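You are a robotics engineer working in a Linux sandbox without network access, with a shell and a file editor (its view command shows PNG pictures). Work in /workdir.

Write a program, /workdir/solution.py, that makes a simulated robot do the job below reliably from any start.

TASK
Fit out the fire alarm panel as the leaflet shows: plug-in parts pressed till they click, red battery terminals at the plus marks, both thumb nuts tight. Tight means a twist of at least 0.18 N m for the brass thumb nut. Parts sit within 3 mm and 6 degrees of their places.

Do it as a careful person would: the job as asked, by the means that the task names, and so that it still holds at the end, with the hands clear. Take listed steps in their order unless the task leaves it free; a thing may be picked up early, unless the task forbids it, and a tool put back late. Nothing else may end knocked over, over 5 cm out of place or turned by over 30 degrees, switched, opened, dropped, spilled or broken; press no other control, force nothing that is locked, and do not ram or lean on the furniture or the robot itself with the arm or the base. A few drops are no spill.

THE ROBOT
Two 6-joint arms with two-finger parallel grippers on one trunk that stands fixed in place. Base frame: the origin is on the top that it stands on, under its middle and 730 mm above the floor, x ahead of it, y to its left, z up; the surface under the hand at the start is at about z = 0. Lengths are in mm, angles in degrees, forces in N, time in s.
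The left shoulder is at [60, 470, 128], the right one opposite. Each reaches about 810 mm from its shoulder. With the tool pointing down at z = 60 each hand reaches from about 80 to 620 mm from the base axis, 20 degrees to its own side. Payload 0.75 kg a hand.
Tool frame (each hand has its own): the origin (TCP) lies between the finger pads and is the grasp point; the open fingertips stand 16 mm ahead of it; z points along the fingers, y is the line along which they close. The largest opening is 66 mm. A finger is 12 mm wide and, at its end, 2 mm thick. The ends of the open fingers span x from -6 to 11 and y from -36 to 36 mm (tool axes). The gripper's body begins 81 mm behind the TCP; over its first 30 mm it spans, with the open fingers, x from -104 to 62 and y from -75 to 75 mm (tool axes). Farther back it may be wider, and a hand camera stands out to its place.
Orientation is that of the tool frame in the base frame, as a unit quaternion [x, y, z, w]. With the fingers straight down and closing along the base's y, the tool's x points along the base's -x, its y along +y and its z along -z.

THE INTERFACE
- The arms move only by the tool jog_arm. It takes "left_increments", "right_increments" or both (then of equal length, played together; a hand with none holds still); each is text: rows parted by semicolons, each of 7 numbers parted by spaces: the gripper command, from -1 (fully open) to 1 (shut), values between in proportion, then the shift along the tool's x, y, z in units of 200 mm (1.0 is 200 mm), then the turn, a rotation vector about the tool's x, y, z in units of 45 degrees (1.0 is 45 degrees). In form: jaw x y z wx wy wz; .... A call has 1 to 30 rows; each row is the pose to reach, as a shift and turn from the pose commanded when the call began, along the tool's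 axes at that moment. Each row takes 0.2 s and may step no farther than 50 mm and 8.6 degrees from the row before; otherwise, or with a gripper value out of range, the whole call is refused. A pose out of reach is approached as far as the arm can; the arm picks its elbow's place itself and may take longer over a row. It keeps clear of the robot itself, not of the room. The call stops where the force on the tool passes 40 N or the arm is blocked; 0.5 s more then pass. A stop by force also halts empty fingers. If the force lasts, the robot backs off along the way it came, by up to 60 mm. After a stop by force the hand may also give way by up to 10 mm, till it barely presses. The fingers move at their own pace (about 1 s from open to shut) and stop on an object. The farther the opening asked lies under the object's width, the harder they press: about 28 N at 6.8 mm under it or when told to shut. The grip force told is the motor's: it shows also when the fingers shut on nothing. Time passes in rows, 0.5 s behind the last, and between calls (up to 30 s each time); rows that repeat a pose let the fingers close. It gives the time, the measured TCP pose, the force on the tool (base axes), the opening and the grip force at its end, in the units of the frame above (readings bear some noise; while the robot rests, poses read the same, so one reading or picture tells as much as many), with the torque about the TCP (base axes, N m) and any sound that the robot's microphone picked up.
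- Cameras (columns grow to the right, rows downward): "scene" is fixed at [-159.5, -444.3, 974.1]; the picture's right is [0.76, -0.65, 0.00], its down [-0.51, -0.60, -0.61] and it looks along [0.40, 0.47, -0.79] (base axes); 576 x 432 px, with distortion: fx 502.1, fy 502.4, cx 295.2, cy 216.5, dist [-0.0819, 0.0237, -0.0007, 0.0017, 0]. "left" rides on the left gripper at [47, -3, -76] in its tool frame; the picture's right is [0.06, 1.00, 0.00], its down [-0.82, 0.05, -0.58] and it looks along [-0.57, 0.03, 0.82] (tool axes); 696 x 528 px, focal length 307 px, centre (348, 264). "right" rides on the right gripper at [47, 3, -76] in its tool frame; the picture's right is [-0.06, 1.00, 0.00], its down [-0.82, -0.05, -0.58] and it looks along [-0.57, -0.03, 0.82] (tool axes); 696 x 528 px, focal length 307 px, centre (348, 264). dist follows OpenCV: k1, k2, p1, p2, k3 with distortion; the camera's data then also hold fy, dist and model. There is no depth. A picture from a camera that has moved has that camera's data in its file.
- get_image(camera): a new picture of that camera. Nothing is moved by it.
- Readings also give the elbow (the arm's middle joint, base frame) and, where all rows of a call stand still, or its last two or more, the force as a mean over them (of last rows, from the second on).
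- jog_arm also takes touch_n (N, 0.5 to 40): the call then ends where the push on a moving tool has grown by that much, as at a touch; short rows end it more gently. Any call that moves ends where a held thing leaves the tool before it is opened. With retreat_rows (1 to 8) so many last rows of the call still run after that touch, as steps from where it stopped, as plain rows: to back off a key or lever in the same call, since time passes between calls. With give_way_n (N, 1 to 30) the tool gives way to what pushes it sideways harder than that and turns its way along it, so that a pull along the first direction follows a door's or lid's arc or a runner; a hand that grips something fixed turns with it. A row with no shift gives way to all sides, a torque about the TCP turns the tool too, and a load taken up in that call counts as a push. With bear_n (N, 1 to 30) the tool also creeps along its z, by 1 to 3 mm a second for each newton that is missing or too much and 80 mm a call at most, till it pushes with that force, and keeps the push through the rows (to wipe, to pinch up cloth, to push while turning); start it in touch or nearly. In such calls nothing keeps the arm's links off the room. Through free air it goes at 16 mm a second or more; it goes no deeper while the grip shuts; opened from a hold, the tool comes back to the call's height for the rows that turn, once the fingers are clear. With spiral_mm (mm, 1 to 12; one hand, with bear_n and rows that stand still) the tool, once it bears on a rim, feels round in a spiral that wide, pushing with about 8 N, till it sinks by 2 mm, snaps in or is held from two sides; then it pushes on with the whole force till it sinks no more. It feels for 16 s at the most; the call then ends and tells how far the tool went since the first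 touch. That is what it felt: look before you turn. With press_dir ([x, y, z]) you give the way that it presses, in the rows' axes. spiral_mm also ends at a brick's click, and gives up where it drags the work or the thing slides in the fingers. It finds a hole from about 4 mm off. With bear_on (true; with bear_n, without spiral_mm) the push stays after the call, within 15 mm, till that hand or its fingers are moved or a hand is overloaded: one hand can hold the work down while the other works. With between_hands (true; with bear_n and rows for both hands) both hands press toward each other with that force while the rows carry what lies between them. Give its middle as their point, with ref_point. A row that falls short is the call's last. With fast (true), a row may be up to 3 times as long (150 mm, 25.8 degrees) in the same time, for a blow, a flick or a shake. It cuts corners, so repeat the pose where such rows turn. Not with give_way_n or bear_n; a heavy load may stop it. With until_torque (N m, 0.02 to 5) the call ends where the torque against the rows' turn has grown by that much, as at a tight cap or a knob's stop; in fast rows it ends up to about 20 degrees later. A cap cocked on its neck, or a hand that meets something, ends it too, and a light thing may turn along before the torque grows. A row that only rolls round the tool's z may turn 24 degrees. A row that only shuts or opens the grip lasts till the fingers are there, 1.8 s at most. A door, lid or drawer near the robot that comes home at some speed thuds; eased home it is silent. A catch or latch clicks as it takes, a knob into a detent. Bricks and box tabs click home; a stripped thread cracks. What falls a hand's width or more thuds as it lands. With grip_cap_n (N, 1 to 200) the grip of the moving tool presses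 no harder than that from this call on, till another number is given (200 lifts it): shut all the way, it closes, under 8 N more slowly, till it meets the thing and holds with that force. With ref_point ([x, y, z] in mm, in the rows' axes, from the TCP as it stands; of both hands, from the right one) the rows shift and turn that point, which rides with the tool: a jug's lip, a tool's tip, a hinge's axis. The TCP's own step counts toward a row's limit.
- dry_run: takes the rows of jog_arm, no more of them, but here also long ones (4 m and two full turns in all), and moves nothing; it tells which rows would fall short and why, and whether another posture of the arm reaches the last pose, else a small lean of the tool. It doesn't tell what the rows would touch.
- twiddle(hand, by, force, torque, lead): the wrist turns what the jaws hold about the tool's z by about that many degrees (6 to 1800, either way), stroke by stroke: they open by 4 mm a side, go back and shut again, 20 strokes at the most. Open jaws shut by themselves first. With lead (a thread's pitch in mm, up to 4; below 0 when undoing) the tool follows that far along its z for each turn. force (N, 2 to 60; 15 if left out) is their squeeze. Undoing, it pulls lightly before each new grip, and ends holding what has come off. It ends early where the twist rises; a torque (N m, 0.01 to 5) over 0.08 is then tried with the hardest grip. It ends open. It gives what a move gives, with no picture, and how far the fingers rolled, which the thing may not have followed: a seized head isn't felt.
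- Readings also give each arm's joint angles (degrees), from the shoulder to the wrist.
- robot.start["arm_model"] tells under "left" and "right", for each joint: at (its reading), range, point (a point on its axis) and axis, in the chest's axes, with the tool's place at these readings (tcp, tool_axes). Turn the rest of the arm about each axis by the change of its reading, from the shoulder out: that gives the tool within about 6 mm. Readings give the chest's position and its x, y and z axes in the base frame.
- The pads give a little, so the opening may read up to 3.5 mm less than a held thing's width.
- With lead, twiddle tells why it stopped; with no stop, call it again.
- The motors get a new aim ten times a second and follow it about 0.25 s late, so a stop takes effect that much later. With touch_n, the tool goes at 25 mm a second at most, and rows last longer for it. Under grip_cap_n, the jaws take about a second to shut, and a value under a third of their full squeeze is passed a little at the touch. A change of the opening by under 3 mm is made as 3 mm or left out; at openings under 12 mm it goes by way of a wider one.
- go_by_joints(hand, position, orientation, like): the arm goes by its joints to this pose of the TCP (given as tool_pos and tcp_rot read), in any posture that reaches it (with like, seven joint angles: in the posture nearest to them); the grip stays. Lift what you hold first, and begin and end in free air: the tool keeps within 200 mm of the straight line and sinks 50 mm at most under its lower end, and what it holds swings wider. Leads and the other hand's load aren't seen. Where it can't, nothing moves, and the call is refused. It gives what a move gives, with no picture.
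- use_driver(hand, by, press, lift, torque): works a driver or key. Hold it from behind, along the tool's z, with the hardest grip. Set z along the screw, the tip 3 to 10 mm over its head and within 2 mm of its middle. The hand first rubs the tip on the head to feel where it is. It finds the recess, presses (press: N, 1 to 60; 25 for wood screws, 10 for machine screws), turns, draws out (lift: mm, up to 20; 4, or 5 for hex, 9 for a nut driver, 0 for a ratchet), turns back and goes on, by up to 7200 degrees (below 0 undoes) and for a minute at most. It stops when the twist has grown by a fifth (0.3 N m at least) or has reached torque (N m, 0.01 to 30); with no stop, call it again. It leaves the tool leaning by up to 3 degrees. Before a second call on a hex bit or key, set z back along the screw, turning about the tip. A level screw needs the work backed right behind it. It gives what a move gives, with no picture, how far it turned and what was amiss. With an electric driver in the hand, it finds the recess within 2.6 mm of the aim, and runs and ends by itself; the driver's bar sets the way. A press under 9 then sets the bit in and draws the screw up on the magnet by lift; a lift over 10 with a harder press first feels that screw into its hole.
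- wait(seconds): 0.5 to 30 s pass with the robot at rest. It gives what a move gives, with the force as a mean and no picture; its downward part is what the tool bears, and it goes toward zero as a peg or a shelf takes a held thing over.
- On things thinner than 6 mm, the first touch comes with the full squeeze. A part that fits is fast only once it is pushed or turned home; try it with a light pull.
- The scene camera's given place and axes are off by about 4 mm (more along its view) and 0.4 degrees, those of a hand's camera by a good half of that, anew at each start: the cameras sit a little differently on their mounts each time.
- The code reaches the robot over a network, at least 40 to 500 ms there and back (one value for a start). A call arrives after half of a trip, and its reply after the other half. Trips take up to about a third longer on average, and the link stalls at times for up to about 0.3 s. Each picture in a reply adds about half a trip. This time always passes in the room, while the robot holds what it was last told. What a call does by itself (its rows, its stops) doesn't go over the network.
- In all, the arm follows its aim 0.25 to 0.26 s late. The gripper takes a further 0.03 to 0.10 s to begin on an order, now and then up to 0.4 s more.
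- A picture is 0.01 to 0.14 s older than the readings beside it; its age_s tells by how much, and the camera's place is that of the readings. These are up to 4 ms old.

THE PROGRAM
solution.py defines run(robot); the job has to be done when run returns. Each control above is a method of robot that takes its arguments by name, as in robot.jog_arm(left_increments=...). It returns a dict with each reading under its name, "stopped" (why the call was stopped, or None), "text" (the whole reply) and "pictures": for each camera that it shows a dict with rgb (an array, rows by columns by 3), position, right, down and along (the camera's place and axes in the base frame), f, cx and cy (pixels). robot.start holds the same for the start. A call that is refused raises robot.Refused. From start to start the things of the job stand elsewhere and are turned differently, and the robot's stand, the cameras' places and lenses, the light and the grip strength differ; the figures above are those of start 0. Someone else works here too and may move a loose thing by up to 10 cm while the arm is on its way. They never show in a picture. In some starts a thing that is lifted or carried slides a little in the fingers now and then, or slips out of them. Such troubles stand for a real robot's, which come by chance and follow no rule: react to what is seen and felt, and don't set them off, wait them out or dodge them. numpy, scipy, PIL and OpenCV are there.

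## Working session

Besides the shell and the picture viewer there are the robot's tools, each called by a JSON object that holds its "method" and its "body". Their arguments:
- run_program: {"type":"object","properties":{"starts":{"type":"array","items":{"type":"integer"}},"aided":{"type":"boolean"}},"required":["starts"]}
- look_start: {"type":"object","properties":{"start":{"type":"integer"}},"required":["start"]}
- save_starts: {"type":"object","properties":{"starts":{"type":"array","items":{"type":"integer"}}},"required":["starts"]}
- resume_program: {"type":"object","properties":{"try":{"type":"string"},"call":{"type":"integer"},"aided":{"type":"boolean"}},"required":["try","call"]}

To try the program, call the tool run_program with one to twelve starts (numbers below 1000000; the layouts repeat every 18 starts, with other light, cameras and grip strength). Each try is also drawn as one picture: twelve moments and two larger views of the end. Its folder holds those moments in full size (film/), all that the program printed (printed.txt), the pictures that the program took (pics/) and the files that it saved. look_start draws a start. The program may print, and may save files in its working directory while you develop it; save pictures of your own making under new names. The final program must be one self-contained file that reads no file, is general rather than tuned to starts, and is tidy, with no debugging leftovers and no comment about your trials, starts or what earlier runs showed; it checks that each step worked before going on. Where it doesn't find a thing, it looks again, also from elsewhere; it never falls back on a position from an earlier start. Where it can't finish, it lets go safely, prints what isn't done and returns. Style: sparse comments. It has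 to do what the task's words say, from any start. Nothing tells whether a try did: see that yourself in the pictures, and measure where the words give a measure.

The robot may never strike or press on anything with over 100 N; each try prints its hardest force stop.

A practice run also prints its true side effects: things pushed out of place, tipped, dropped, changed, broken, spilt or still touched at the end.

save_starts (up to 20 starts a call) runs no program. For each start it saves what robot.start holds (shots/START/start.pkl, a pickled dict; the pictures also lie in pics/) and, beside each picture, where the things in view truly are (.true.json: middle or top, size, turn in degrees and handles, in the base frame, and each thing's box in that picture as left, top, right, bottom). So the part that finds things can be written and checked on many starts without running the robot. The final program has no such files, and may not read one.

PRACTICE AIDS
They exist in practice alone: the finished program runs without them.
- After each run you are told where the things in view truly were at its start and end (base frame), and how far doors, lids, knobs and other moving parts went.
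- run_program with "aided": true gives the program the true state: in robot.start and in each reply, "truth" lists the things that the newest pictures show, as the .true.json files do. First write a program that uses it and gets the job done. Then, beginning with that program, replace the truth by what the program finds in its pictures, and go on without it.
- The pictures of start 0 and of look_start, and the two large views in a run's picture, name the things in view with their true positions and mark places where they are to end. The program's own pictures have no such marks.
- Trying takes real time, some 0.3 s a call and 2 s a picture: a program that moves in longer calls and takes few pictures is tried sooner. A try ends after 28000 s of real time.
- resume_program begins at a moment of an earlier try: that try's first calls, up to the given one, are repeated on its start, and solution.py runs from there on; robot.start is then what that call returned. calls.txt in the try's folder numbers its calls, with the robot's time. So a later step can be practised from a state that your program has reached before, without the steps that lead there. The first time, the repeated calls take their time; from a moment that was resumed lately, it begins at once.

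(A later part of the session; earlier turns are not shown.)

{"method": "run_program", "body": {"starts": [1842,1843,1844,1845,1846,1847,1848,1849,1850,1851,1852,1853]}}

```text
start 1842: the program ran to its end; ended at 2275 s after 1026 calls; force stops 0; side effects: none; picture: runs/020_start1842/film.png
truly, at the start (base frame, mm): standby battery middle [371.0, -93.0, 29.0], turned -78.0 degrees; standby battery middle [357.0, -200.0, 29.0], turned 146.0 degrees; red clamp bar middle [97.0, -137.0, 5.0], turned -54.0 degrees; red zone module middle [440.0, 443.0, 9.0], turned 146.0 degrees; green terminal plug middle [83.0, 136.0, 8.0], turned -95.0 degrees; yellow zone module middle [330.0, 413.0, 9.0], turned -147.0 degrees; green terminal plug middle [205.0, 243.0, 8.0], turned 50.0 degrees; green zone module middle [490.0, 455.0, 9.0], turned -177.0 degrees; green terminal plug middle [175.0, 43.0, 8.0], turned -44.0 degrees; blue zone module middle [57.0, 312.0, 9.0], turned -18.0 degrees; green terminal plug middle [137.0, 93.0, 8.0], turned 165.0 degrees; purple fuse middle [243.0, 519.0, 6.0], turned -106.0 degrees; orange fuse middle [248.0, 382.0, 6.0], turned -177.0 degrees; brown fuse middle [155.0, 359.0, 6.0], turned 41.0 degrees; white relay middle [306.0, 570.0, 11.0], turned 113.0 degrees; white relay middle [254.0, 439.0, 11.0], turned 134.0 degrees
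truly, at the end (base frame, mm): standby battery middle [341.0, 71.0, 33.0], turned -90.0 degrees; standby battery middle [340.0, 25.0, 32.0], turned -90.0 degrees; red clamp bar middle [341.0, 48.0, 61.0], turned -90.0 degrees; red zone module middle [395.0, 282.0, 30.0], turned 90.0 degrees; green terminal plug middle [338.0, 242.0, 21.0], turned -90.0 degrees; yellow zone module middle [395.0, 242.0, 30.0], turned 90.0 degrees; green terminal plug middle [338.0, 162.0, 21.0], turned 90.0 degrees; green zone module middle [395.0, 202.0, 30.0], turned -90.0 degrees; green terminal plug middle [338.0, 282.0, 21.0], turned 90.0 degrees; blue zone module middle [395.0, 162.0, 30.0], turned 90.0 degrees; green terminal plug middle [338.0, 202.0, 21.0], turned 90.0 degrees; purple fuse middle [282.0, 280.0, 26.0], turned 91.0 degrees; orange fuse middle [282.0, 252.0, 26.0], turned -90.0 degrees; brown fuse middle [282.0, 224.0, 26.0], turned -90.0 degrees; white relay middle [282.0, 178.0, 28.0], turned 90.0 degrees; white relay middle [282.0, 137.0, 28.0], turned -89.0 degrees
Trying again because tossed.
Trying again because the hand does not get to the brown fuse.
Trying again because the hand does not get to the brown fuse.
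Trying again because the buzzer is not where it was.
Trying again because tossed.
Trying again because tossed.
Trying again because tossed.
Thumb nut tightened with 0.27 N m.
Thumb nut tightened with 0.28 N m.
Thumb nut tightened with 0.28 N m.
The panel is fitted out.
time 2274

start 1843: the program ran to its end; ended at 2525 s after 1108 calls; force stops 0; side effects: none; picture: runs/020_start1843/film.png
truly, at the start (base frame, mm): standby battery middle [345.0, -257.0, 29.0], turned -174.0 degrees; standby battery middle [508.0, -326.0, 29.0], turned -92.0 degrees; red clamp bar middle [278.0, -286.0, 5.0], turned -103.0 degrees; red zone module middle [380.0, 278.0, 9.0], turned 69.0 degrees; green terminal plug middle [182.0, 60.0, 8.0], turned -103.0 degrees; yellow zone module middle [533.0, 244.0, 9.0], turned -166.0 degrees; green terminal plug middle [256.0, 91.0, 8.0], turned 8.0 degrees; green zone module middle [397.0, 409.0, 9.0], turned 171.0 degrees; green terminal plug middle [175.0, -54.0, 8.0], turned -88.0 degrees; blue zone module middle [183.0, 221.0, 9.0], turned 37.0 degrees; green terminal plug middle [276.0, -55.0, 11.0], turned -92.0 degrees; purple fuse middle [313.0, 193.0, 6.0], turned 6.0 degrees; orange fuse middle [118.0, 153.0, 6.0], turned 65.0 degrees; brown fuse middle [525.0, 362.0, 6.0], turned 141.0 degrees; white relay middle [126.0, 101.0, 11.0], turned 7.0 degrees; white relay middle [186.0, 112.0, 11.0], turned -77.0 degrees
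truly, at the end (base frame, mm): standby battery middle [391.0, -79.0, 33.0], turned -90.0 degrees; standby battery middle [391.0, -124.0, 32.0], turned -90.0 degrees; red clamp bar middle [391.0, -102.0, 61.0], turned -90.0 degrees; red zone module middle [445.0, 132.0, 30.0], turned 90.0 degrees; green terminal plug middle [388.0, 92.0, 21.0], turned -90.0 degrees; yellow zone module middle [445.0, 92.0, 30.0], turned 90.0 degrees; green terminal plug middle [388.0, 52.0, 21.0], turned -90.0 degrees; green zone module middle [445.0, 52.0, 30.0], turned 90.0 degrees; green terminal plug middle [388.0, 132.0, 21.0], turned -90.0 degrees; blue zone module middle [445.0, 12.0, 30.0], turned 90.0 degrees; green terminal plug middle [388.0, 12.0, 21.0], turned -90.0 degrees; purple fuse middle [332.0, 130.0, 26.0], turned 90.0 degrees; orange fuse middle [332.0, 102.0, 26.0], turned 91.0 degrees; brown fuse middle [332.0, 74.0, 26.0], turned 90.0 degrees; white relay middle [332.0, 28.0, 28.0], turned -90.0 degrees; white relay middle [332.0, -13.0, 28.0], turned 90.0 degrees
Trying again because the brown fuse is not where it was.
Trying again because the brown fuse is not where it was.
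Trying again because the hand does not get to the brown fuse.
Trying again because the brown fuse is not where it was.
Trying again because tossed.
Trying again because tossed.
Trying again because tossed.
Trying again because tossed.
Thumb nut tightened with 0.36 N m.
Thumb nut tightened with 0.29 N m.
Thumb nut tightened with 0.28 N m.
The panel is fitted out.
time 2525

start 1844: the program ran to its end; ended at 2652 s after 1182 calls; force stops 0; side effects: none; picture: runs/020_start1844/film.png
truly, at the start (base frame, mm): standby battery middle [411.0, -268.0, 29.0], turned 26.0 degrees; standby battery middle [306.0, -355.0, 29.0], turned 6.0 degrees; red clamp bar middle [112.0, -175.0, 5.0], turned 67.0 degrees; red zone module middle [398.0, 315.0, 9.0], turned 105.0 degrees; green terminal plug middle [203.0, 127.0, 8.0], turned -2.0 degrees; yellow zone module middle [443.0, 225.0, 9.0], turned 88.0 degrees; green terminal plug middle [216.0, 42.0, 8.0], turned -94.0 degrees; green zone module middle [558.0, 288.0, 9.0], turned -171.0 degrees; green terminal plug middle [161.0, 107.0, 8.0], turned -107.0 degrees; blue zone module middle [231.0, 190.0, 9.0], turned -7.0 degrees; green terminal plug middle [152.0, -57.0, 8.0], turned -164.0 degrees; purple fuse middle [232.0, -55.0, 6.0], turned 43.0 degrees; orange fuse middle [351.0, 431.0, 6.0], turned -106.0 degrees; brown fuse middle [204.0, 366.0, 6.0], turned -102.0 degrees; white relay middle [484.0, 315.0, 11.0], turned -123.0 degrees; white relay middle [205.0, 310.0, 11.0], turned 3.0 degrees
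truly, at the end (base frame, mm): standby battery middle [391.0, -79.0, 33.0], turned -90.0 degrees; standby battery middle [389.0, -125.0, 32.0], turned -90.0 degrees; red clamp bar middle [389.0, -103.0, 61.0], turned 90.0 degrees; red zone module middle [445.0, 132.0, 30.0], turned 90.0 degrees; green terminal plug middle [388.0, 52.0, 21.0], turned -90.0 degrees; yellow zone module middle [445.0, 92.0, 30.0], turned 91.0 degrees; green terminal plug middle [388.0, 12.0, 21.0], turned -90.0 degrees; green zone module middle [445.0, 52.0, 30.0], turned 90.0 degrees; green terminal plug middle [388.0, 92.0, 21.0], turned -91.0 degrees; blue zone module middle [445.0, 12.0, 30.0], turned 91.0 degrees; green terminal plug middle [388.0, 132.0, 21.0], turned -90.0 degrees; purple fuse middle [332.0, 130.0, 26.0], turned 90.0 degrees; orange fuse middle [332.0, 102.0, 26.0], turned -90.0 degrees; brown fuse middle [332.0, 74.0, 26.0], turned -90.0 degrees; white relay middle [332.0, 28.0, 28.0], turned -90.0 degrees; white relay middle [332.0, -13.0, 28.0], turned 90.0 degrees
Trying again because tossed.
Trying again because the terminal plug is not where it was.
Trying again because tossed.
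Trying again because the buzzer does not go into its place.
Trying again because the hand does not get to the buzzer.
Trying again because tossed.
Trying again because tossed.
Thumb nut tightened with 0.29 N m.
Thumb nut tightened with 0.34 N m.
Thumb nut tightened with 0.28 N m.
The panel is fitted out.
time 2652

start 1845: the program ran to its end; ended at 995 s after 413 calls; force stops 0; side effects: none; picture: runs/020_start1845/film.png
truly, at the start (base frame, mm): standby battery middle [305.0, -285.0, 29.0], turned -176.0 degrees; standby battery middle [469.0, -235.0, 29.0], turned -30.0 degrees; red clamp bar middle [196.0, -290.0, 5.0], turned -25.0 degrees; red zone module middle [262.0, 354.0, 9.0], turned -41.0 degrees; green terminal plug middle [227.0, 95.0, 8.0], turned -128.0 degrees; yellow zone module middle [617.0, 412.0, 9.0], turned 136.0 degrees; green terminal plug middle [258.0, -16.0, 8.0], turned -131.0 degrees; green terminal plug middle [228.0, -89.0, 8.0], turned -171.0 degrees; blue zone module middle [62.0, 204.0, 9.0], turned -138.0 degrees; green terminal plug middle [176.0, 37.0, 8.0], turned 26.0 degrees; purple fuse middle [436.0, 196.0, 6.0], turned 93.0 degrees; orange fuse middle [473.0, 451.0, 6.0], turned -90.0 degrees; brown fuse middle [152.0, 82.0, 6.0], turned 14.0 degrees; white relay middle [112.0, 131.0, 11.0], turned -93.0 degrees; white relay middle [450.0, 248.0, 11.0], turned -142.0 degrees; black buzzer middle [485.0, 316.0, 11.0], turned 158.0 degrees
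truly, at the end (base frame, mm): standby battery middle [305.0, -285.0, 29.0], turned -176.0 degrees; standby battery middle [469.0, -235.0, 29.0], turned -30.0 degrees; red clamp bar middle [196.0, -290.0, 5.0], turned -25.0 degrees; red zone module middle [262.0, 354.0, 9.0], turned -41.0 degrees; green terminal plug middle [388.0, 52.0, 21.0], turned 90.0 degrees; yellow zone module middle [617.0, 412.0, 9.0], turned 136.0 degrees; green terminal plug middle [388.0, 12.0, 21.0], turned -89.0 degrees; green zone module middle [258.0, 210.0, 9.0], turned -103.0 degrees; green terminal plug middle [388.0, 132.0, 21.0], turned 90.0 degrees; blue zone module middle [62.0, 204.0, 9.0], turned -138.0 degrees; green terminal plug middle [388.0, 92.0, 21.0], turned 90.0 degrees; purple fuse middle [349.0, 173.0, 11.0], turned 83.0 degrees; orange fuse middle [332.0, 102.0, 26.0], turned -90.0 degrees; brown fuse middle [332.0, 74.0, 26.0], turned 90.0 degrees; white relay middle [112.0, 131.0, 11.0], turned -93.0 degrees; white relay middle [450.0, 248.0, 11.0], turned -142.0 degrees
Trying again because the terminal plug is not where it was.
Trying again because tossed.
Trying again because tossed.
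No hand can take the purple fuse as it seems to lie; looking again.
No hand can take the purple fuse as it seems to lie; looking again.
No hand can take the purple fuse as it seems to lie; looking again.
No hand can take the purple fuse as it seems to lie; looking again.
No hand can take the purple fuse as it seems to lie; looking again.
No hand can take the purple fuse as it seems to lie; looking again.
No hand can take the purple fuse as it seems to lie; looking again.
No hand can take the purple fuse as it seems to lie; looking again.
No hand can take the purple fuse as it seems to lie; looking again.
No hand can take the purple fuse as it seems to lie; looking again.
No hand can take the purple fuse as it seems to lie; looking again.
No hand can take the purple fuse as it seems to lie; looking again.
No hand can take the purple fuse as it seems to lie; looking again.
No hand can take the purple fuse as it seems to lie; looking again.
No hand can take the purple fuse as it seems to lie; looking again.
No hand can take the purple fuse as it seems to lie; looking again.
No hand can take the purple fuse as it seems to lie; looking again.
Stopped because the purple fuse could not be fitted. Not done: fit the purple fuse; fit the buzzer; fit the relay; fit the relay; fit the blue zone module; fit the green zone module; fit the yellow zone module; fit the red zone module; fit the fuse cover; fit the battery; fit the battery; fit the clamp bar; fit the thumb nut; fit the thumb nut; tighten the thumb nuts.
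time 995

start 1846: the program ran to its end; ended at 2495 s after 1051 calls; force stops 0; side effects: none; picture: runs/020_start1846/film.png
truly, at the start (base frame, mm): standby battery middle [392.0, -234.0, 29.0], turned -133.0 degrees; standby battery middle [372.0, -346.0, 29.0], turned -32.0 degrees; red clamp bar middle [276.0, -305.0, 5.0], turned 59.0 degrees; red zone module middle [553.0, 209.0, 9.0], turned -34.0 degrees; green terminal plug middle [260.0, 191.0, 8.0], turned 156.0 degrees; yellow zone module middle [240.0, 248.0, 9.0], turned -173.0 degrees; green terminal plug middle [258.0, 76.0, 8.0], turned 58.0 degrees; green zone module middle [153.0, 323.0, 9.0], turned -52.0 degrees; green terminal plug middle [248.0, -89.0, 8.0], turned 98.0 degrees; blue zone module middle [442.0, 409.0, 9.0], turned 99.0 degrees; green terminal plug middle [226.0, -13.0, 8.0], turned -34.0 degrees; purple fuse middle [348.0, 316.0, 6.0], turned 140.0 degrees; orange fuse middle [490.0, 272.0, 6.0], turned 175.0 degrees; brown fuse middle [144.0, 167.0, 6.0], turned 163.0 degrees; white relay middle [97.0, 85.0, 11.0], turned -175.0 degrees; white relay middle [393.0, 251.0, 11.0], turned 89.0 degrees
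truly, at the end (base frame, mm): standby battery middle [389.0, -81.0, 33.0], turned -90.0 degrees; standby battery middle [390.0, -125.0, 32.0], turned -90.0 degrees; red clamp bar middle [391.0, -103.0, 61.0], turned 90.0 degrees; red zone module middle [445.0, 132.0, 30.0], turned -90.0 degrees; green terminal plug middle [388.0, 92.0, 21.0], turned 90.0 degrees; yellow zone module middle [445.0, 92.0, 30.0], turned -90.0 degrees; green terminal plug middle [388.0, 52.0, 21.0], turned -90.0 degrees; green zone module middle [445.0, 52.0, 30.0], turned 90.0 degrees; green terminal plug middle [388.0, 132.0, 21.0], turned -90.0 degrees; blue zone module middle [445.0, 12.0, 30.0], turned -90.0 degrees; green terminal plug middle [388.0, 12.0, 21.0], turned -90.0 degrees; purple fuse middle [332.0, 130.0, 26.0], turned 90.0 degrees; orange fuse middle [332.0, 102.0, 26.0], turned 91.0 degrees; brown fuse middle [332.0, 74.0, 26.0], turned 90.0 degrees; white relay middle [332.0, -13.0, 28.0], turned -90.0 degrees; white relay middle [332.0, 28.0, 28.0], turned 90.0 degrees
Trying again because tossed.
Trying again because tossed.
Trying again because tossed.
Trying again because the left arm was stopped in row 13 (left hand): the held thing left the tool; the commanded pose is now the measured one.
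Trying again because the right arm was stopped in row 5 (right hand): the held thing left the tool; the commanded pose is now the measured one.
Trying again because the battery is not where it was.
Trying again because the thumb nut is not where it was.
Thumb nut tightened with 0.27 N m.
Thumb nut tightened with 0.32 N m.
Thumb nut tightened with 0.27 N m.
The panel is fitted out.
time 2495

start 1847: the program ran to its end; ended at 2177 s after 1003 calls; force stops 0; side effects: none; picture: runs/020_start1847/film.png
truly, at the start (base frame, mm): standby battery middle [364.0, -213.0, 29.0], turned -86.0 degrees; standby battery middle [486.0, -274.0, 29.0], turned -123.0 degrees; red clamp bar middle [218.0, -252.0, 5.0], turned -2.0 degrees; red zone module middle [438.0, 290.0, 9.0], turned 19.0 degrees; green terminal plug middle [140.0, 129.0, 8.0], turned 49.0 degrees; yellow zone module middle [241.0, 199.0, 9.0], turned -83.0 degrees; green terminal plug middle [219.0, 77.0, 8.0], turned 87.0 degrees; green zone module middle [344.0, 453.0, 9.0], turned -164.0 degrees; green terminal plug middle [253.0, -21.0, 8.0], turned -141.0 degrees; blue zone module middle [324.0, 217.0, 9.0], turned -102.0 degrees; green terminal plug middle [132.0, -60.0, 8.0], turned 102.0 degrees; purple fuse middle [176.0, 78.0, 6.0], turned 100.0 degrees; orange fuse middle [462.0, 215.0, 6.0], turned 65.0 degrees; brown fuse middle [257.0, 263.0, 6.0], turned -88.0 degrees; white relay middle [586.0, 342.0, 11.0], turned 60.0 degrees; white relay middle [342.0, 339.0, 11.0], turned 105.0 degrees
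truly, at the end (base frame, mm): standby battery middle [391.0, -79.0, 33.0], turned -90.0 degrees; standby battery middle [391.0, -125.0, 32.0], turned -90.0 degrees; red clamp bar middle [390.0, -102.0, 61.0], turned 89.0 degrees; red zone module middle [445.0, 132.0, 30.0], turned 90.0 degrees; green terminal plug middle [388.0, 52.0, 21.0], turned -91.0 degrees; yellow zone module middle [445.0, 92.0, 30.0], turned -90.0 degrees; green terminal plug middle [388.0, 92.0, 21.0], turned -90.0 degrees; green zone module middle [445.0, 52.0, 30.0], turned -90.0 degrees; green terminal plug middle [388.0, 12.0, 21.0], turned -90.0 degrees; blue zone module middle [445.0, 12.0, 30.0], turned 90.0 degrees; green terminal plug middle [388.0, 132.0, 21.0], turned -90.0 degrees; purple fuse middle [332.0, 130.0, 26.0], turned -89.0 degrees; orange fuse middle [332.0, 102.0, 26.0], turned 90.0 degrees; brown fuse middle [332.0, 74.0, 26.0], turned -89.0 degrees; white relay middle [332.0, 28.0, 28.0], turned 90.0 degrees; white relay middle [332.0, -13.0, 28.0], turned 90.0 degrees
Trying again because tossed.
Trying again because tossed.
Trying again because tossed.
Trying again because the clamp bar was not gripped well.
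Trying again because the clamp bar is not where it was.
Trying again because tossed.
Trying again because the clamp bar is not where it was.
No hand can take the clamp bar as it seems to lie; looking again.
Trying again because the clamp bar is not where it was.
Thumb nut tightened with 0.27 N m.
Thumb nut tightened with 0.31 N m.
Thumb nut tightened with 0.31 N m.
The panel is fitted out.
time 2177

start 1848: the program ran to its end; ended at 569 s after 236 calls; force stops 0; side effects: none; picture: runs/020_start1848/film.png
truly, at the start (base frame, mm): standby battery middle [272.0, -230.0, 29.0], turned -135.0 degrees; standby battery middle [442.0, -232.0, 29.0], turned -45.0 degrees; red clamp bar middle [559.0, -315.0, 5.0], turned 31.0 degrees; red zone module middle [186.0, 282.0, 9.0], turned -50.0 degrees; green terminal plug middle [216.0, 134.0, 8.0], turned -36.0 degrees; yellow zone module middle [425.0, 254.0, 9.0], turned -66.0 degrees; green terminal plug middle [263.0, 37.0, 8.0], turned 80.0 degrees; green zone module middle [562.0, 254.0, 9.0], turned -144.0 degrees; green terminal plug middle [182.0, 80.0, 8.0], turned -33.0 degrees; blue zone module middle [512.0, 331.0, 9.0], turned 25.0 degrees; green terminal plug middle [175.0, -66.0, 8.0], turned -177.0 degrees; purple fuse middle [431.0, 352.0, 6.0], turned 135.0 degrees; orange fuse middle [162.0, -13.0, 6.0], turned 41.0 degrees; brown fuse middle [162.0, 388.0, 6.0], turned 66.0 degrees; white relay middle [283.0, 344.0, 11.0], turned 144.0 degrees; white relay middle [266.0, 213.0, 11.0], turned 126.0 degrees
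truly, at the end (base frame, mm): standby battery middle [272.0, -230.0, 29.0], turned -135.0 degrees; standby battery middle [442.0, -232.0, 29.0], turned -45.0 degrees; red clamp bar middle [559.0, -315.0, 5.0], turned 31.0 degrees; red zone module middle [186.0, 282.0, 9.0], turned -50.0 degrees; green terminal plug middle [388.0, 12.0, 21.0], turned 90.0 degrees; yellow zone module middle [425.0, 254.0, 9.0], turned -66.0 degrees; green terminal plug middle [277.0, 1.0, 11.0], turned 62.0 degrees; green zone module middle [562.0, 254.0, 9.0], turned -144.0 degrees; green terminal plug middle [388.0, 52.0, 21.0], turned -90.0 degrees; blue zone module middle [512.0, 331.0, 9.0], turned 25.0 degrees; green terminal plug middle [388.0, 92.0, 21.0], turned -90.0 degrees; purple fuse middle [431.0, 352.0, 6.0], turned 135.0 degrees; brown fuse middle [162.0, 388.0, 6.0], turned 66.0 degrees; white relay middle [283.0, 344.0, 11.0], turned 144.0 degrees; white relay middle [266.0, 213.0, 11.0], turned 126.0 degrees; black buzzer middle [480.0, 427.0, 11.0], turned 110.0 degrees
Trying again because tossed.
Trying again because the hand does not get to the terminal plug.
No hand can take the terminal plug as it seems to lie; looking again.
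No hand can take the terminal plug as it seems to lie; looking again.
No hand can take the terminal plug as it seems to lie; looking again.
No hand can take the terminal plug as it seems to lie; looking again.
No hand can take the terminal plug as it seems to lie; looking again.
No hand can take the terminal plug as it seems to lie; looking again.
No hand can take the terminal plug as it seems to lie; looking again.
No hand can take the terminal plug as it seems to lie; looking again.
No hand can take the terminal plug as it seems to lie; looking again.
No hand can take the terminal plug as it seems to lie; looking again.
No hand can take the terminal plug as it seems to lie; looking again.
No hand can take the terminal plug as it seems to lie; looking again.
No hand can take the terminal plug as it seems to lie; looking again.
No hand can take the terminal plug as it seems to lie; looking again.
No hand can take the terminal plug as it seems to lie; looking again.
No hand can take the terminal plug as it seems to lie; looking again.
No hand can take the terminal plug as it seems to lie; looking again.
No hand can take the terminal plug as it seems to lie; looking again.
No hand can take the terminal plug as it seems to lie; looking again.
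Stopped because the terminal plug could not be fitted. Not done: fit the terminal plug; fit the brown fuse; fit the orange fuse; fit the purple fuse; fit the buzzer; fit the relay; fit the relay; fit the blue zone module; fit the green zone module; fit the yellow zone module; fit the red zone module; fit the fuse cover; fit the battery; fit the battery; fit the clamp bar; fit the thumb nut; fit the thumb nut; tighten the thumb nuts.
time 569

start 1849: the program ran to its end; ended at 2495 s after 1016 calls; force stops 0; side effects: none; picture: runs/020_start1849/film.png
truly, at the start (base frame, mm): standby battery middle [397.0, -138.0, 29.0], turned 0.0 degrees; standby battery middle [333.0, -249.0, 29.0], turned 95.0 degrees; red clamp bar middle [181.0, -116.0, 5.0], turned 2.0 degrees; red zone module middle [499.0, 400.0, 9.0], turned 131.0 degrees; green terminal plug middle [296.0, 327.0, 8.0], turned 88.0 degrees; yellow zone module middle [445.0, 510.0, 9.0], turned 114.0 degrees; green terminal plug middle [190.0, 160.0, 8.0], turned -139.0 degrees; green zone module middle [449.0, 315.0, 9.0], turned -107.0 degrees; green terminal plug middle [173.0, 4.0, 8.0], turned -107.0 degrees; blue zone module middle [280.0, 469.0, 9.0], turned 119.0 degrees; green terminal plug middle [143.0, 46.0, 8.0], turned 161.0 degrees; purple fuse middle [219.0, 354.0, 6.0], turned 130.0 degrees; orange fuse middle [343.0, 287.0, 6.0], turned 101.0 degrees; brown fuse middle [592.0, 394.0, 6.0], turned -118.0 degrees; white relay middle [70.0, 218.0, 11.0], turned -155.0 degrees; white relay middle [349.0, 435.0, 11.0], turned 53.0 degrees
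truly, at the end (base frame, mm): standby battery middle [390.0, -25.0, 32.0], turned -90.0 degrees; standby battery middle [390.0, 20.0, 33.0], turned -90.0 degrees; red clamp bar middle [391.0, -2.0, 61.0], turned 90.0 degrees; red zone module middle [445.0, 232.0, 30.0], turned 90.0 degrees; green terminal plug middle [388.0, 152.0, 21.0], turned -90.0 degrees; yellow zone module middle [445.0, 192.0, 30.0], turned -90.0 degrees; green terminal plug middle [388.0, 112.0, 21.0], turned -90.0 degrees; green zone module middle [445.0, 152.0, 30.0], turned 90.0 degrees; green terminal plug middle [388.0, 232.0, 21.0], turned -90.0 degrees; blue zone module middle [445.0, 112.0, 30.0], turned -90.0 degrees; green terminal plug middle [388.0, 192.0, 21.0], turned -90.0 degrees; purple fuse middle [332.0, 230.0, 26.0], turned 90.0 degrees; orange fuse middle [332.0, 202.0, 26.0], turned 90.0 degrees; brown fuse middle [332.0, 174.0, 26.0], turned -90.0 degrees; white relay middle [332.0, 87.0, 28.0], turned 90.0 degrees; white relay middle [332.0, 128.0, 28.0], turned 90.0 degrees
Trying again because tossed.
Trying again because tossed.
Trying again because tossed.
Trying again because tossed.
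Trying again because the battery is not where it was.
Thumb nut tightened with 0.29 N m.
Thumb nut tightened with 0.32 N m.
Thumb nut tightened with 0.27 N m.
The panel is fitted out.
time 2495

start 1850: the program did not end by itself; ended at 416 s after 163 calls; force stops 0; side effects: none; picture: runs/020_start1850/film.png
truly, at the start (base frame, mm): standby battery middle [473.0, -205.0, 29.0], turned -40.0 degrees; standby battery middle [491.0, -342.0, 29.0], turned -120.0 degrees; red clamp bar middle [316.0, -273.0, 5.0], turned -57.0 degrees; red zone module middle [385.0, 251.0, 9.0], turned -94.0 degrees; green terminal plug middle [128.0, 238.0, 8.0], turned -22.0 degrees; yellow zone module middle [337.0, 328.0, 9.0], turned 105.0 degrees; green terminal plug middle [243.0, 97.0, 8.0], turned 24.0 degrees; green zone module middle [566.0, 414.0, 9.0], turned -43.0 degrees; green terminal plug middle [108.0, -11.0, 8.0], turned -87.0 degrees; blue zone module middle [490.0, 224.0, 9.0], turned -77.0 degrees; green terminal plug middle [173.0, 50.0, 8.0], turned 24.0 degrees; purple fuse middle [290.0, 429.0, 6.0], turned 173.0 degrees; orange fuse middle [147.0, 110.0, 6.0], turned 1.0 degrees; brown fuse middle [250.0, 147.0, 6.0], turned -83.0 degrees; white relay middle [81.0, 331.0, 11.0], turned 99.0 degrees; white relay middle [569.0, 265.0, 11.0], turned -4.0 degrees
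truly, at the end (base frame, mm): standby battery middle [473.0, -205.0, 29.0], turned -40.0 degrees; standby battery middle [491.0, -342.0, 29.0], turned -120.0 degrees; red clamp bar middle [316.0, -273.0, 5.0], turned -57.0 degrees; green terminal plug middle [128.0, 238.0, 8.0], turned -22.0 degrees; yellow zone module middle [337.0, 328.0, 9.0], turned 105.0 degrees; green terminal plug middle [388.0, 12.0, 21.0], turned -90.0 degrees; green zone module middle [566.0, 414.0, 9.0], turned -43.0 degrees; green terminal plug middle [108.0, -11.0, 8.0], turned -87.0 degrees; green terminal plug middle [315.0, 50.0, 21.0], turned -159.0 degrees; purple fuse middle [290.0, 429.0, 6.0], turned 173.0 degrees; orange fuse middle [147.0, 110.0, 6.0], turned 1.0 degrees; brown fuse middle [250.0, 147.0, 6.0], turned -83.0 degrees; white relay middle [81.0, 331.0, 11.0], turned 99.0 degrees; white relay middle [569.0, 265.0, 11.0], turned -4.0 degrees; black buzzer middle [248.0, 241.0, 11.0], turned 171.0 degrees; clear fuse cover middle [135.0, -144.0, 15.0], turned -55.0 degrees
Trying again because tossed.
Trying again because tossed.

start 1851: the program ran to its end; ended at 3597 s after 1287 calls; force stops 0; side effects: none; picture: runs/020_start1851/film.png
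truly, at the start (base frame, mm): standby battery middle [381.0, -242.0, 29.0], turned -102.0 degrees; standby battery middle [479.0, -362.0, 29.0], turned -64.0 degrees; red clamp bar middle [234.0, -209.0, 5.0], turned 94.0 degrees; red zone module middle [364.0, 440.0, 9.0], turned 59.0 degrees; green terminal plug middle [353.0, 214.0, 8.0], turned 112.0 degrees; yellow zone module middle [160.0, 258.0, 9.0], turned 169.0 degrees; green terminal plug middle [242.0, 162.0, 8.0], turned -22.0 degrees; green zone module middle [286.0, 282.0, 9.0], turned 141.0 degrees; green terminal plug middle [248.0, 67.0, 8.0], turned 174.0 degrees; blue zone module middle [151.0, 181.0, 9.0], turned 159.0 degrees; green terminal plug middle [236.0, -95.0, 8.0], turned 127.0 degrees; purple fuse middle [489.0, 363.0, 6.0], turned 142.0 degrees; orange fuse middle [137.0, -29.0, 6.0], turned 17.0 degrees; brown fuse middle [410.0, 318.0, 6.0], turned 54.0 degrees; white relay middle [162.0, 68.0, 11.0], turned 40.0 degrees; white relay middle [501.0, 291.0, 11.0], turned 0.0 degrees
truly, at the end (base frame, mm): standby battery middle [389.0, -80.0, 33.0], turned -90.0 degrees; standby battery middle [448.0, -287.0, 29.0], turned -110.0 degrees; red clamp bar middle [234.0, -209.0, 5.0], turned 94.0 degrees; red zone module middle [445.0, 132.0, 30.0], turned -90.0 degrees; green terminal plug middle [388.0, 52.0, 21.0], turned -90.0 degrees; yellow zone module middle [445.0, 92.0, 30.0], turned -90.0 degrees; green terminal plug middle [388.0, 92.0, 21.0], turned -89.0 degrees; green zone module middle [445.0, 52.0, 30.0], turned -90.0 degrees; green terminal plug middle [388.0, 12.0, 21.0], turned 90.0 degrees; blue zone module middle [445.0, 12.0, 30.0], turned -90.0 degrees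; green terminal plug middle [388.0, 132.0, 21.0], turned -90.0 degrees; purple fuse middle [332.0, 130.0, 26.0], turned 91.0 degrees; orange fuse middle [332.0, 102.0, 26.0], turned 90.0 degrees; brown fuse middle [332.0, 74.0, 26.0], turned 90.0 degrees; white relay middle [332.0, -13.0, 28.0], turned -90.0 degrees; white relay middle [332.0, 28.0, 28.0], turned 90.0 degrees
Trying again because tossed.
Trying again because tossed.
Trying again because tossed.
Trying again because tossed.
Trying again because the battery is not where it was.
Trying again because the battery is not where it was.
Trying again because the battery is not where it was.
Trying again because the battery is not where it was.
Trying again because the battery is not where it was.
Trying again because the battery is not where it was.
Trying again because the battery is not where it was.
Trying again because the battery is not where it was.
Trying again because the battery is not where it was.
Trying again because the battery is not where it was.
Trying again because the battery is not where it was.
Trying again because the battery is not where it was.
Trying again because the battery is not where it was.
Trying again because the battery is not where it was.
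Trying again because the battery is not where it was.
Trying again because the battery is not where it was.
Trying again because the battery is not where it was.
Stopped because the battery could not be fitted. Not done: fit the battery; fit the clamp bar; fit the thumb nut; fit the thumb nut; tighten the thumb nuts.
time 3596

start 1852: the program did not end by itself; ended at 421 s after 126 calls; force stops 0; side effects: fp end4 is still touched; picture: runs/020_start1852/film.png
truly, at the start (base frame, mm): standby battery middle [292.0, -258.0, 29.0], turned -76.0 degrees; standby battery middle [272.0, -410.0, 29.0], turned -91.0 degrees; red clamp bar middle [474.0, -249.0, 5.0], turned -166.0 degrees; red zone module middle [246.0, 295.0, 9.0], turned -150.0 degrees; green terminal plug middle [177.0, 133.0, 8.0], turned 111.0 degrees; yellow zone module middle [228.0, 222.0, 9.0], turned 109.0 degrees; green terminal plug middle [92.0, 165.0, 8.0], turned -18.0 degrees; green zone module middle [388.0, 194.0, 9.0], turned -3.0 degrees; green terminal plug middle [119.0, 93.0, 8.0], turned -128.0 degrees; blue zone module middle [361.0, 436.0, 9.0], turned 46.0 degrees; green terminal plug middle [177.0, -47.0, 8.0], turned -104.0 degrees; purple fuse middle [486.0, 283.0, 6.0], turned 134.0 degrees; orange fuse middle [181.0, 292.0, 6.0], turned -143.0 degrees; brown fuse middle [420.0, 257.0, 6.0], turned 25.0 degrees; white relay middle [315.0, 271.0, 11.0], turned 95.0 degrees; white relay middle [130.0, 263.0, 11.0], turned 102.0 degrees
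truly, at the end (base frame, mm): standby battery middle [292.0, -258.0, 29.0], turned -76.0 degrees; standby battery middle [272.0, -410.0, 29.0], turned -91.0 degrees; red clamp bar middle [474.0, -249.0, 5.0], turned -166.0 degrees; green terminal plug middle [177.0, 133.0, 8.0], turned 111.0 degrees; yellow zone module middle [228.0, 222.0, 9.0], turned 109.0 degrees; green terminal plug middle [92.0, 165.0, 8.0], turned -18.0 degrees; green zone module middle [388.0, 194.0, 9.0], turned -3.0 degrees; green terminal plug middle [119.0, 93.0, 8.0], turned -128.0 degrees; blue zone module middle [361.0, 436.0, 9.0], turned 46.0 degrees; green terminal plug middle [338.0, 11.0, 29.0], turned -90.0 degrees; purple fuse middle [486.0, 283.0, 6.0], turned 134.0 degrees; orange fuse middle [181.0, 292.0, 6.0], turned -143.0 degrees; brown fuse middle [420.0, 257.0, 6.0], turned 25.0 degrees; white relay middle [315.0, 271.0, 11.0], turned 95.0 degrees; white relay middle [130.0, 263.0, 11.0], turned 102.0 degrees; black buzzer middle [171.0, 194.0, 11.0], turned -101.0 degrees
Trying again because tossed.

start 1853: the program ran to its end; ended at 2476 s after 1022 calls; force stops 0; side effects: none; picture: runs/020_start1853/film.png
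truly, at the start (base frame, mm): standby battery middle [373.0, -223.0, 29.0], turned -93.0 degrees; standby battery middle [475.0, -295.0, 29.0], turned 153.0 degrees; red clamp bar middle [354.0, -347.0, 5.0], turned -39.0 degrees; red zone module middle [255.0, 276.0, 9.0], turned 152.0 degrees; green terminal plug middle [168.0, 145.0, 8.0], turned 149.0 degrees; yellow zone module middle [281.0, 418.0, 9.0], turned 98.0 degrees; green terminal plug middle [190.0, 33.0, 8.0], turned -103.0 degrees; green zone module middle [145.0, 358.0, 9.0], turned 95.0 degrees; green terminal plug middle [125.0, -20.0, 8.0], turned 180.0 degrees; blue zone module middle [331.0, 338.0, 9.0], turned 24.0 degrees; green terminal plug middle [191.0, -120.0, 8.0], turned 76.0 degrees; purple fuse middle [195.0, 93.0, 6.0], turned 36.0 degrees; orange fuse middle [360.0, 259.0, 6.0], turned -79.0 degrees; brown fuse middle [412.0, 373.0, 6.0], turned 159.0 degrees; white relay middle [98.0, 125.0, 11.0], turned 109.0 degrees; white relay middle [135.0, 269.0, 11.0], turned 92.0 degrees
truly, at the end (base frame, mm): standby battery middle [340.0, -80.0, 33.0], turned -90.0 degrees; standby battery middle [340.0, -125.0, 32.0], turned -90.0 degrees; red clamp bar middle [340.0, -103.0, 61.0], turned 90.0 degrees; red zone module middle [395.0, 132.0, 30.0], turned -90.0 degrees; green terminal plug middle [338.0, 132.0, 21.0], turned -90.0 degrees; yellow zone module middle [395.0, 92.0, 30.0], turned -89.0 degrees; green terminal plug middle [338.0, 12.0, 21.0], turned 90.0 degrees; green zone module middle [395.0, 52.0, 30.0], turned 90.0 degrees; green terminal plug middle [338.0, 52.0, 21.0], turned -90.0 degrees; blue zone module middle [395.0, 12.0, 30.0], turned 89.0 degrees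; green terminal plug middle [338.0, 92.0, 21.0], turned 90.0 degrees; purple fuse middle [282.0, 130.0, 26.0], turned 90.0 degrees; orange fuse middle [282.0, 102.0, 26.0], turned 90.0 degrees; brown fuse middle [282.0, 74.0, 26.0], turned 90.0 degrees; white relay middle [282.0, -13.0, 28.0], turned -90.0 degrees; white relay middle [282.0, 28.0, 28.0], turned 90.0 degrees
Trying again because tossed.
Trying again because tossed.
No hand can take the terminal plug as it seems to lie; looking again.
Trying again because there is no room for the fingers at the terminal plug.
No hand can take the terminal plug as it seems to lie; looking again.
Trying again because tossed.
Trying again because tossed.
Trying again because the thumb nut is not where it was.
Thumb nut tightened with 0.27 N m.
Thumb nut tightened with 0.28 N m.
Thumb nut tightened with 0.28 N m.
The panel is fitted out.
time 2475
```

```bash
cd /workdir; for s in 1850 1852; do echo == $s; ls runs/020_start$s; tail -5 runs/020_start$s/log.txt | cut -c1-220; tail -3 runs/020_start$s/calls.txt | cut -c1-200; cat runs/020_start$s/printed.txt | tail -5; done; grep -h "askew\|TOSSED" runs/020_start18*/log.txt | cut -c1-130 | head -120
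```

```text
== 1850
calls.txt
film
film.png
log.txt
pics
printed.txt
solution.py
404/160    panel 43 left 0.89 990 1 doubt 0.8 tool [-0.17 -0.01  0.98 -0.12  0.05  0.02]
404/160    way 0 1.0
412/163    panel 44 left 0.86 1183 1 doubt 0.9 tool [ 0.72  0.54  0.92 -0.04  0.22  0.05]
412/163    way 0 1.0
416/165    panel 45 left 0.90 1012 1 doubt 0.8 tool [-0.12  0.91  0.57 -0.19  0.04  0.02]
161 411.9 s get_image
162 416.3 s jog_arm
163 416.3 s get_image
Trying again because tossed.
Trying again because tossed.
== 1852
calls.txt
film
film.png
log.txt
pics
printed.txt
solution.py
414/124    in hand 38 0.87 [ 0.12  0.09 -0.34 -0.08  0.67  0.06] 0.93
414/124    way 2 1.0
418/126    alike 39
418/126    panel 39 left 0.74 958 1 doubt 0.7 tool [-0.56  0.45 -0.78 -0.12 -0.08 -0.07]
420/127       settle [0.6  0.28 1.14 0.01 0.13 0.29]
124 418.3 s get_image
125 419.8 s jog_arm
126 421.2 s jog_arm
Trying again because tossed.
325/143 TOSSED terminal plug [-96.2   20.71  90.13]
357/156    askew terminal plug 0.72 0.71 [-121.12   12.15   10.48] [0.01 0.01 1.  ]
396/162    askew terminal plug 0.87 0.80 [-120.94   12.28   10.4 ] [0.01 0.01 1.  ]
865/383 TOSSED buzzer [-112.01  -12.05   94.86]
1051/474 TOSSED relay [-19.61  82.   111.9 ]
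1088/488    askew relay 0.68 0.85 [-21.39  42.71  26.68] [ 0.01 -0.   -1.  ]
1128/494    askew relay 0.81 0.86 [-21.44  42.89  27.2 ] [-0.01 -0.03 -1.  ]
1585/710 TOSSED red zone module [ 68.57 156.01  86.29]
649/297 TOSSED orange fuse [-73.29  99.52  87.93]
677/310    askew orange fuse 0.99 0.95 [-61.19 104.29  27.45] [ 0.01  1.   -0.02]
716/316    askew orange fuse 1.13 0.95 [-60.99 104.31  27.53] [0.01 1.   0.01]
1094/478 TOSSED relay [-76.94   5.02  86.79]
1136/493    askew relay 1.10 0.94 [-80.87 -20.    27.46] [-0.95  0.29 -0.14]
1188/501    askew relay 1.20 0.90 [-80.72 -19.95  28.04] [-0.94  0.3  -0.14]
1393/585 TOSSED relay [-92.35  27.23  87.05]
2127/945 TOSSED thumb nut [ -80.07 -140.96  110.18]
2154/959    askew thumb nut 0.45 0.58 [-86.79 -48.05  14.46] [0.   0.87 0.49]
2198/965    askew thumb nut 0.63 0.73 [-86.41 -48.74  17.43] [0.   1.   0.01]
369/152 TOSSED terminal plug [-60.64  76.92  80.64]
396/165    askew terminal plug 1.13 0.95 [-60.73  88.87  28.15] [ 0.04 -0.99  0.1 ]
438/172    askew terminal plug 1.13 0.90 [-60.82  88.76  27.74] [-0.03  0.99  0.1 ]
777/313 TOSSED brown fuse [-43.38 159.29  95.14]
1843/814 TOSSED red zone module [ 58.62 153.66  89.3 ]
2127/944 TOSSED clamp bar [-107.92  -91.67  103.02]
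449/175    askew terminal plug 1.06 0.89 [-250.11   21.4    10.72] [-0.   -0.01  1.  ]
499/183    askew terminal plug 0.95 0.87 [-250.78   21.21   12.07] [0.01 0.   1.  ]
665/252 TOSSED brown fuse [-79.09  67.07  84.61]
917/379 TOSSED purple fuse [-43.65 152.22  82.81]
695/286 TOSSED orange fuse [-23.33 125.27  88.69]
724/300    askew orange fuse 1.12 0.98 [ -6.56 150.    20.45] [0.   0.02 1.  ]
764/307    askew orange fuse 1.30 1.00 [ -6.65 150.    20.25] [0.   0.02 1.  ]
977/395 TOSSED buzzer [-63.82  15.47  91.1 ]
1013/410    askew buzzer 0.85 0.93 [-21.77  51.79  20.41] [-0.    1.   -0.04]
1057/417    askew buzzer 0.88 0.93 [-21.74  51.77  20.6 ] [ 0.    1.   -0.01]
1488/602 TOSSED green zone module [-76.06  74.42 107.09]
1915/802    askew battery 0.00 0.00 [-161.78 -470.26  -36.11] [0.49 0.85 0.18]
246/98 TOSSED terminal plug [-74.54  24.86  90.69]
528/225 TOSSED brown fuse [-86.8  101.93  94.12]
1124/517 TOSSED green zone module [ 93.34 131.84 102.62]
1512/714 TOSSED clamp bar [ -37.41 -175.58  126.55]
1603/748    askew clamp bar 3.22 0.95 [ -61.71 -155.69   29.06] [-0.28  0.96  0.02]
1631/755    askew clamp bar 3.11 0.93 [ -61.95 -155.49   29.45] [-0.28 -0.96 -0.01]
185/73 TOSSED terminal plug [-84.48   0.5   76.21]
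296/91 TOSSED terminal plug [-78.68   9.85  82.93]
328/104    askew terminal plug 0.94 0.82 [-97.64  14.15  32.63] [0.01 0.   1.  ]
368/111    askew terminal plug 0.88 0.81 [-97.74  14.13  32.57] [0.   0.01 1.  ]
899/354 TOSSED purple fuse [-89.94 143.75  84.82]
1244/505 TOSSED blue zone module [ 65.88 130.69  99.21]
1274/519    askew blue zone module 1.84 0.94 [ 62.44 136.51  24.64] [ 0.01  1.   -0.03]
1317/526    askew blue zone module 1.87 0.96 [ 62.41 136.57  24.74] [ 0.    1.   -0.03]
1848/741 TOSSED battery [   6.17 -130.5   170.11]
160/62 TOSSED terminal plug [-41.76  30.32  89.53]
193/76    askew terminal plug 0.86 0.88 [-54.61  27.45  22.41] [-0.84  0.01  0.54]
230/83    askew terminal plug 0.93 0.92 [-54.59  27.44  22.5 ] [ 0.84 -0.01  0.55]
387/151 TOSSED terminal plug [-75.34  32.41  78.16]
348/154 TOSSED terminal plug [-29.17  49.99  95.73]
379/168    askew terminal plug 1.17 0.98 [-31.07  45.78  17.55] [ 0.01  1.   -0.01]
420/174    askew terminal plug 1.08 0.92 [-31.21  45.79  17.21] [0.01 1.   0.  ]
1140/498 TOSSED blue zone module [-94.99  32.02 113.05]
1258/554 TOSSED green zone module [ 28.16 119.1   99.32]
1284/567    askew green zone module 1.66 0.96 [ 71.24 112.08  24.76] [ 0.01  1.   -0.01]
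1328/574    askew green zone module 1.72 0.98 [ 71.22 111.99  24.46] [ 0.    1.   -0.02]
1754/746 TOSSED battery [  55.31 -171.63  161.38]
1786/758    askew battery 0.16 0.63 [  67.85 -205.15  -20.72] [ 0.76 -0.52  0.39]
2026/832    askew battery 0.00 0.00 [ -51.99 -362.41   -9.86] [ 0.99  0.09 -0.12]
2206/894    askew battery 0.01 0.53 [ -44.55 -479.35  -50.52] [-0.83  0.44 -0.35]
2367/940    askew battery 0.05 0.57 [-175.34 -428.81   70.05] [0.71 0.65 0.28]
2660/1028    askew battery 0.00 0.00 [ -95.29 -398.78    3.88] [ 0.85  0.32 -0.42]
2723/1048    askew battery -0.00 0.43 [-113.89 -458.26  -33.28] [-0.41 -0.63 -0.66]
3007/1129    askew battery 0.00 0.63 [-140.5 -482.7  -26.8] [-0.28 -0.38 -0.88]
3299/1209    askew battery 0.01 0.81 [-137.95 -476.2   -37.96] [ 0.94 -0.3  -0.16]
233/78 TOSSED terminal plug [-56.63  -7.43  77.52]
263/92    askew terminal plug 1.02 0.86 [-83.02  -9.94  23.55] [ 0.12 -0.68  0.72]
302/98    askew terminal plug 0.57 0.48 [-86.69  -8.42  23.06] [0.09 0.64 0.76]
343/105    askew terminal plug 1.04 0.91 [-83.1  -10.    23.17] [ 0.11 -0.7   0.71]
344/123 TOSSED terminal plug [-45.76  71.81  83.5 ]
552/214 TOSSED terminal plug [-85.73 -21.22  94.23]
594/229    askew terminal plug 0.73 0.91 [-85.41 -24.26  20.2 ] [-1.   -0.01  0.01]
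632/235    askew terminal plug 0.84 0.94 [-85.38 -24.12  20.32] [-1.   -0.   -0.02]
1177/452 TOSSED purple fuse [-107.73   68.71   92.01]
1390/550 TOSSED relay [-89.47  34.23 160.72]
1417/563    askew relay 1.14 0.97 [-45.3   51.31  23.62] [ 1.   -0.   -0.01]
1460/570    askew relay 1.17 0.97 [-45.43  51.37  23.99] [-1.    0.   -0.01]
```

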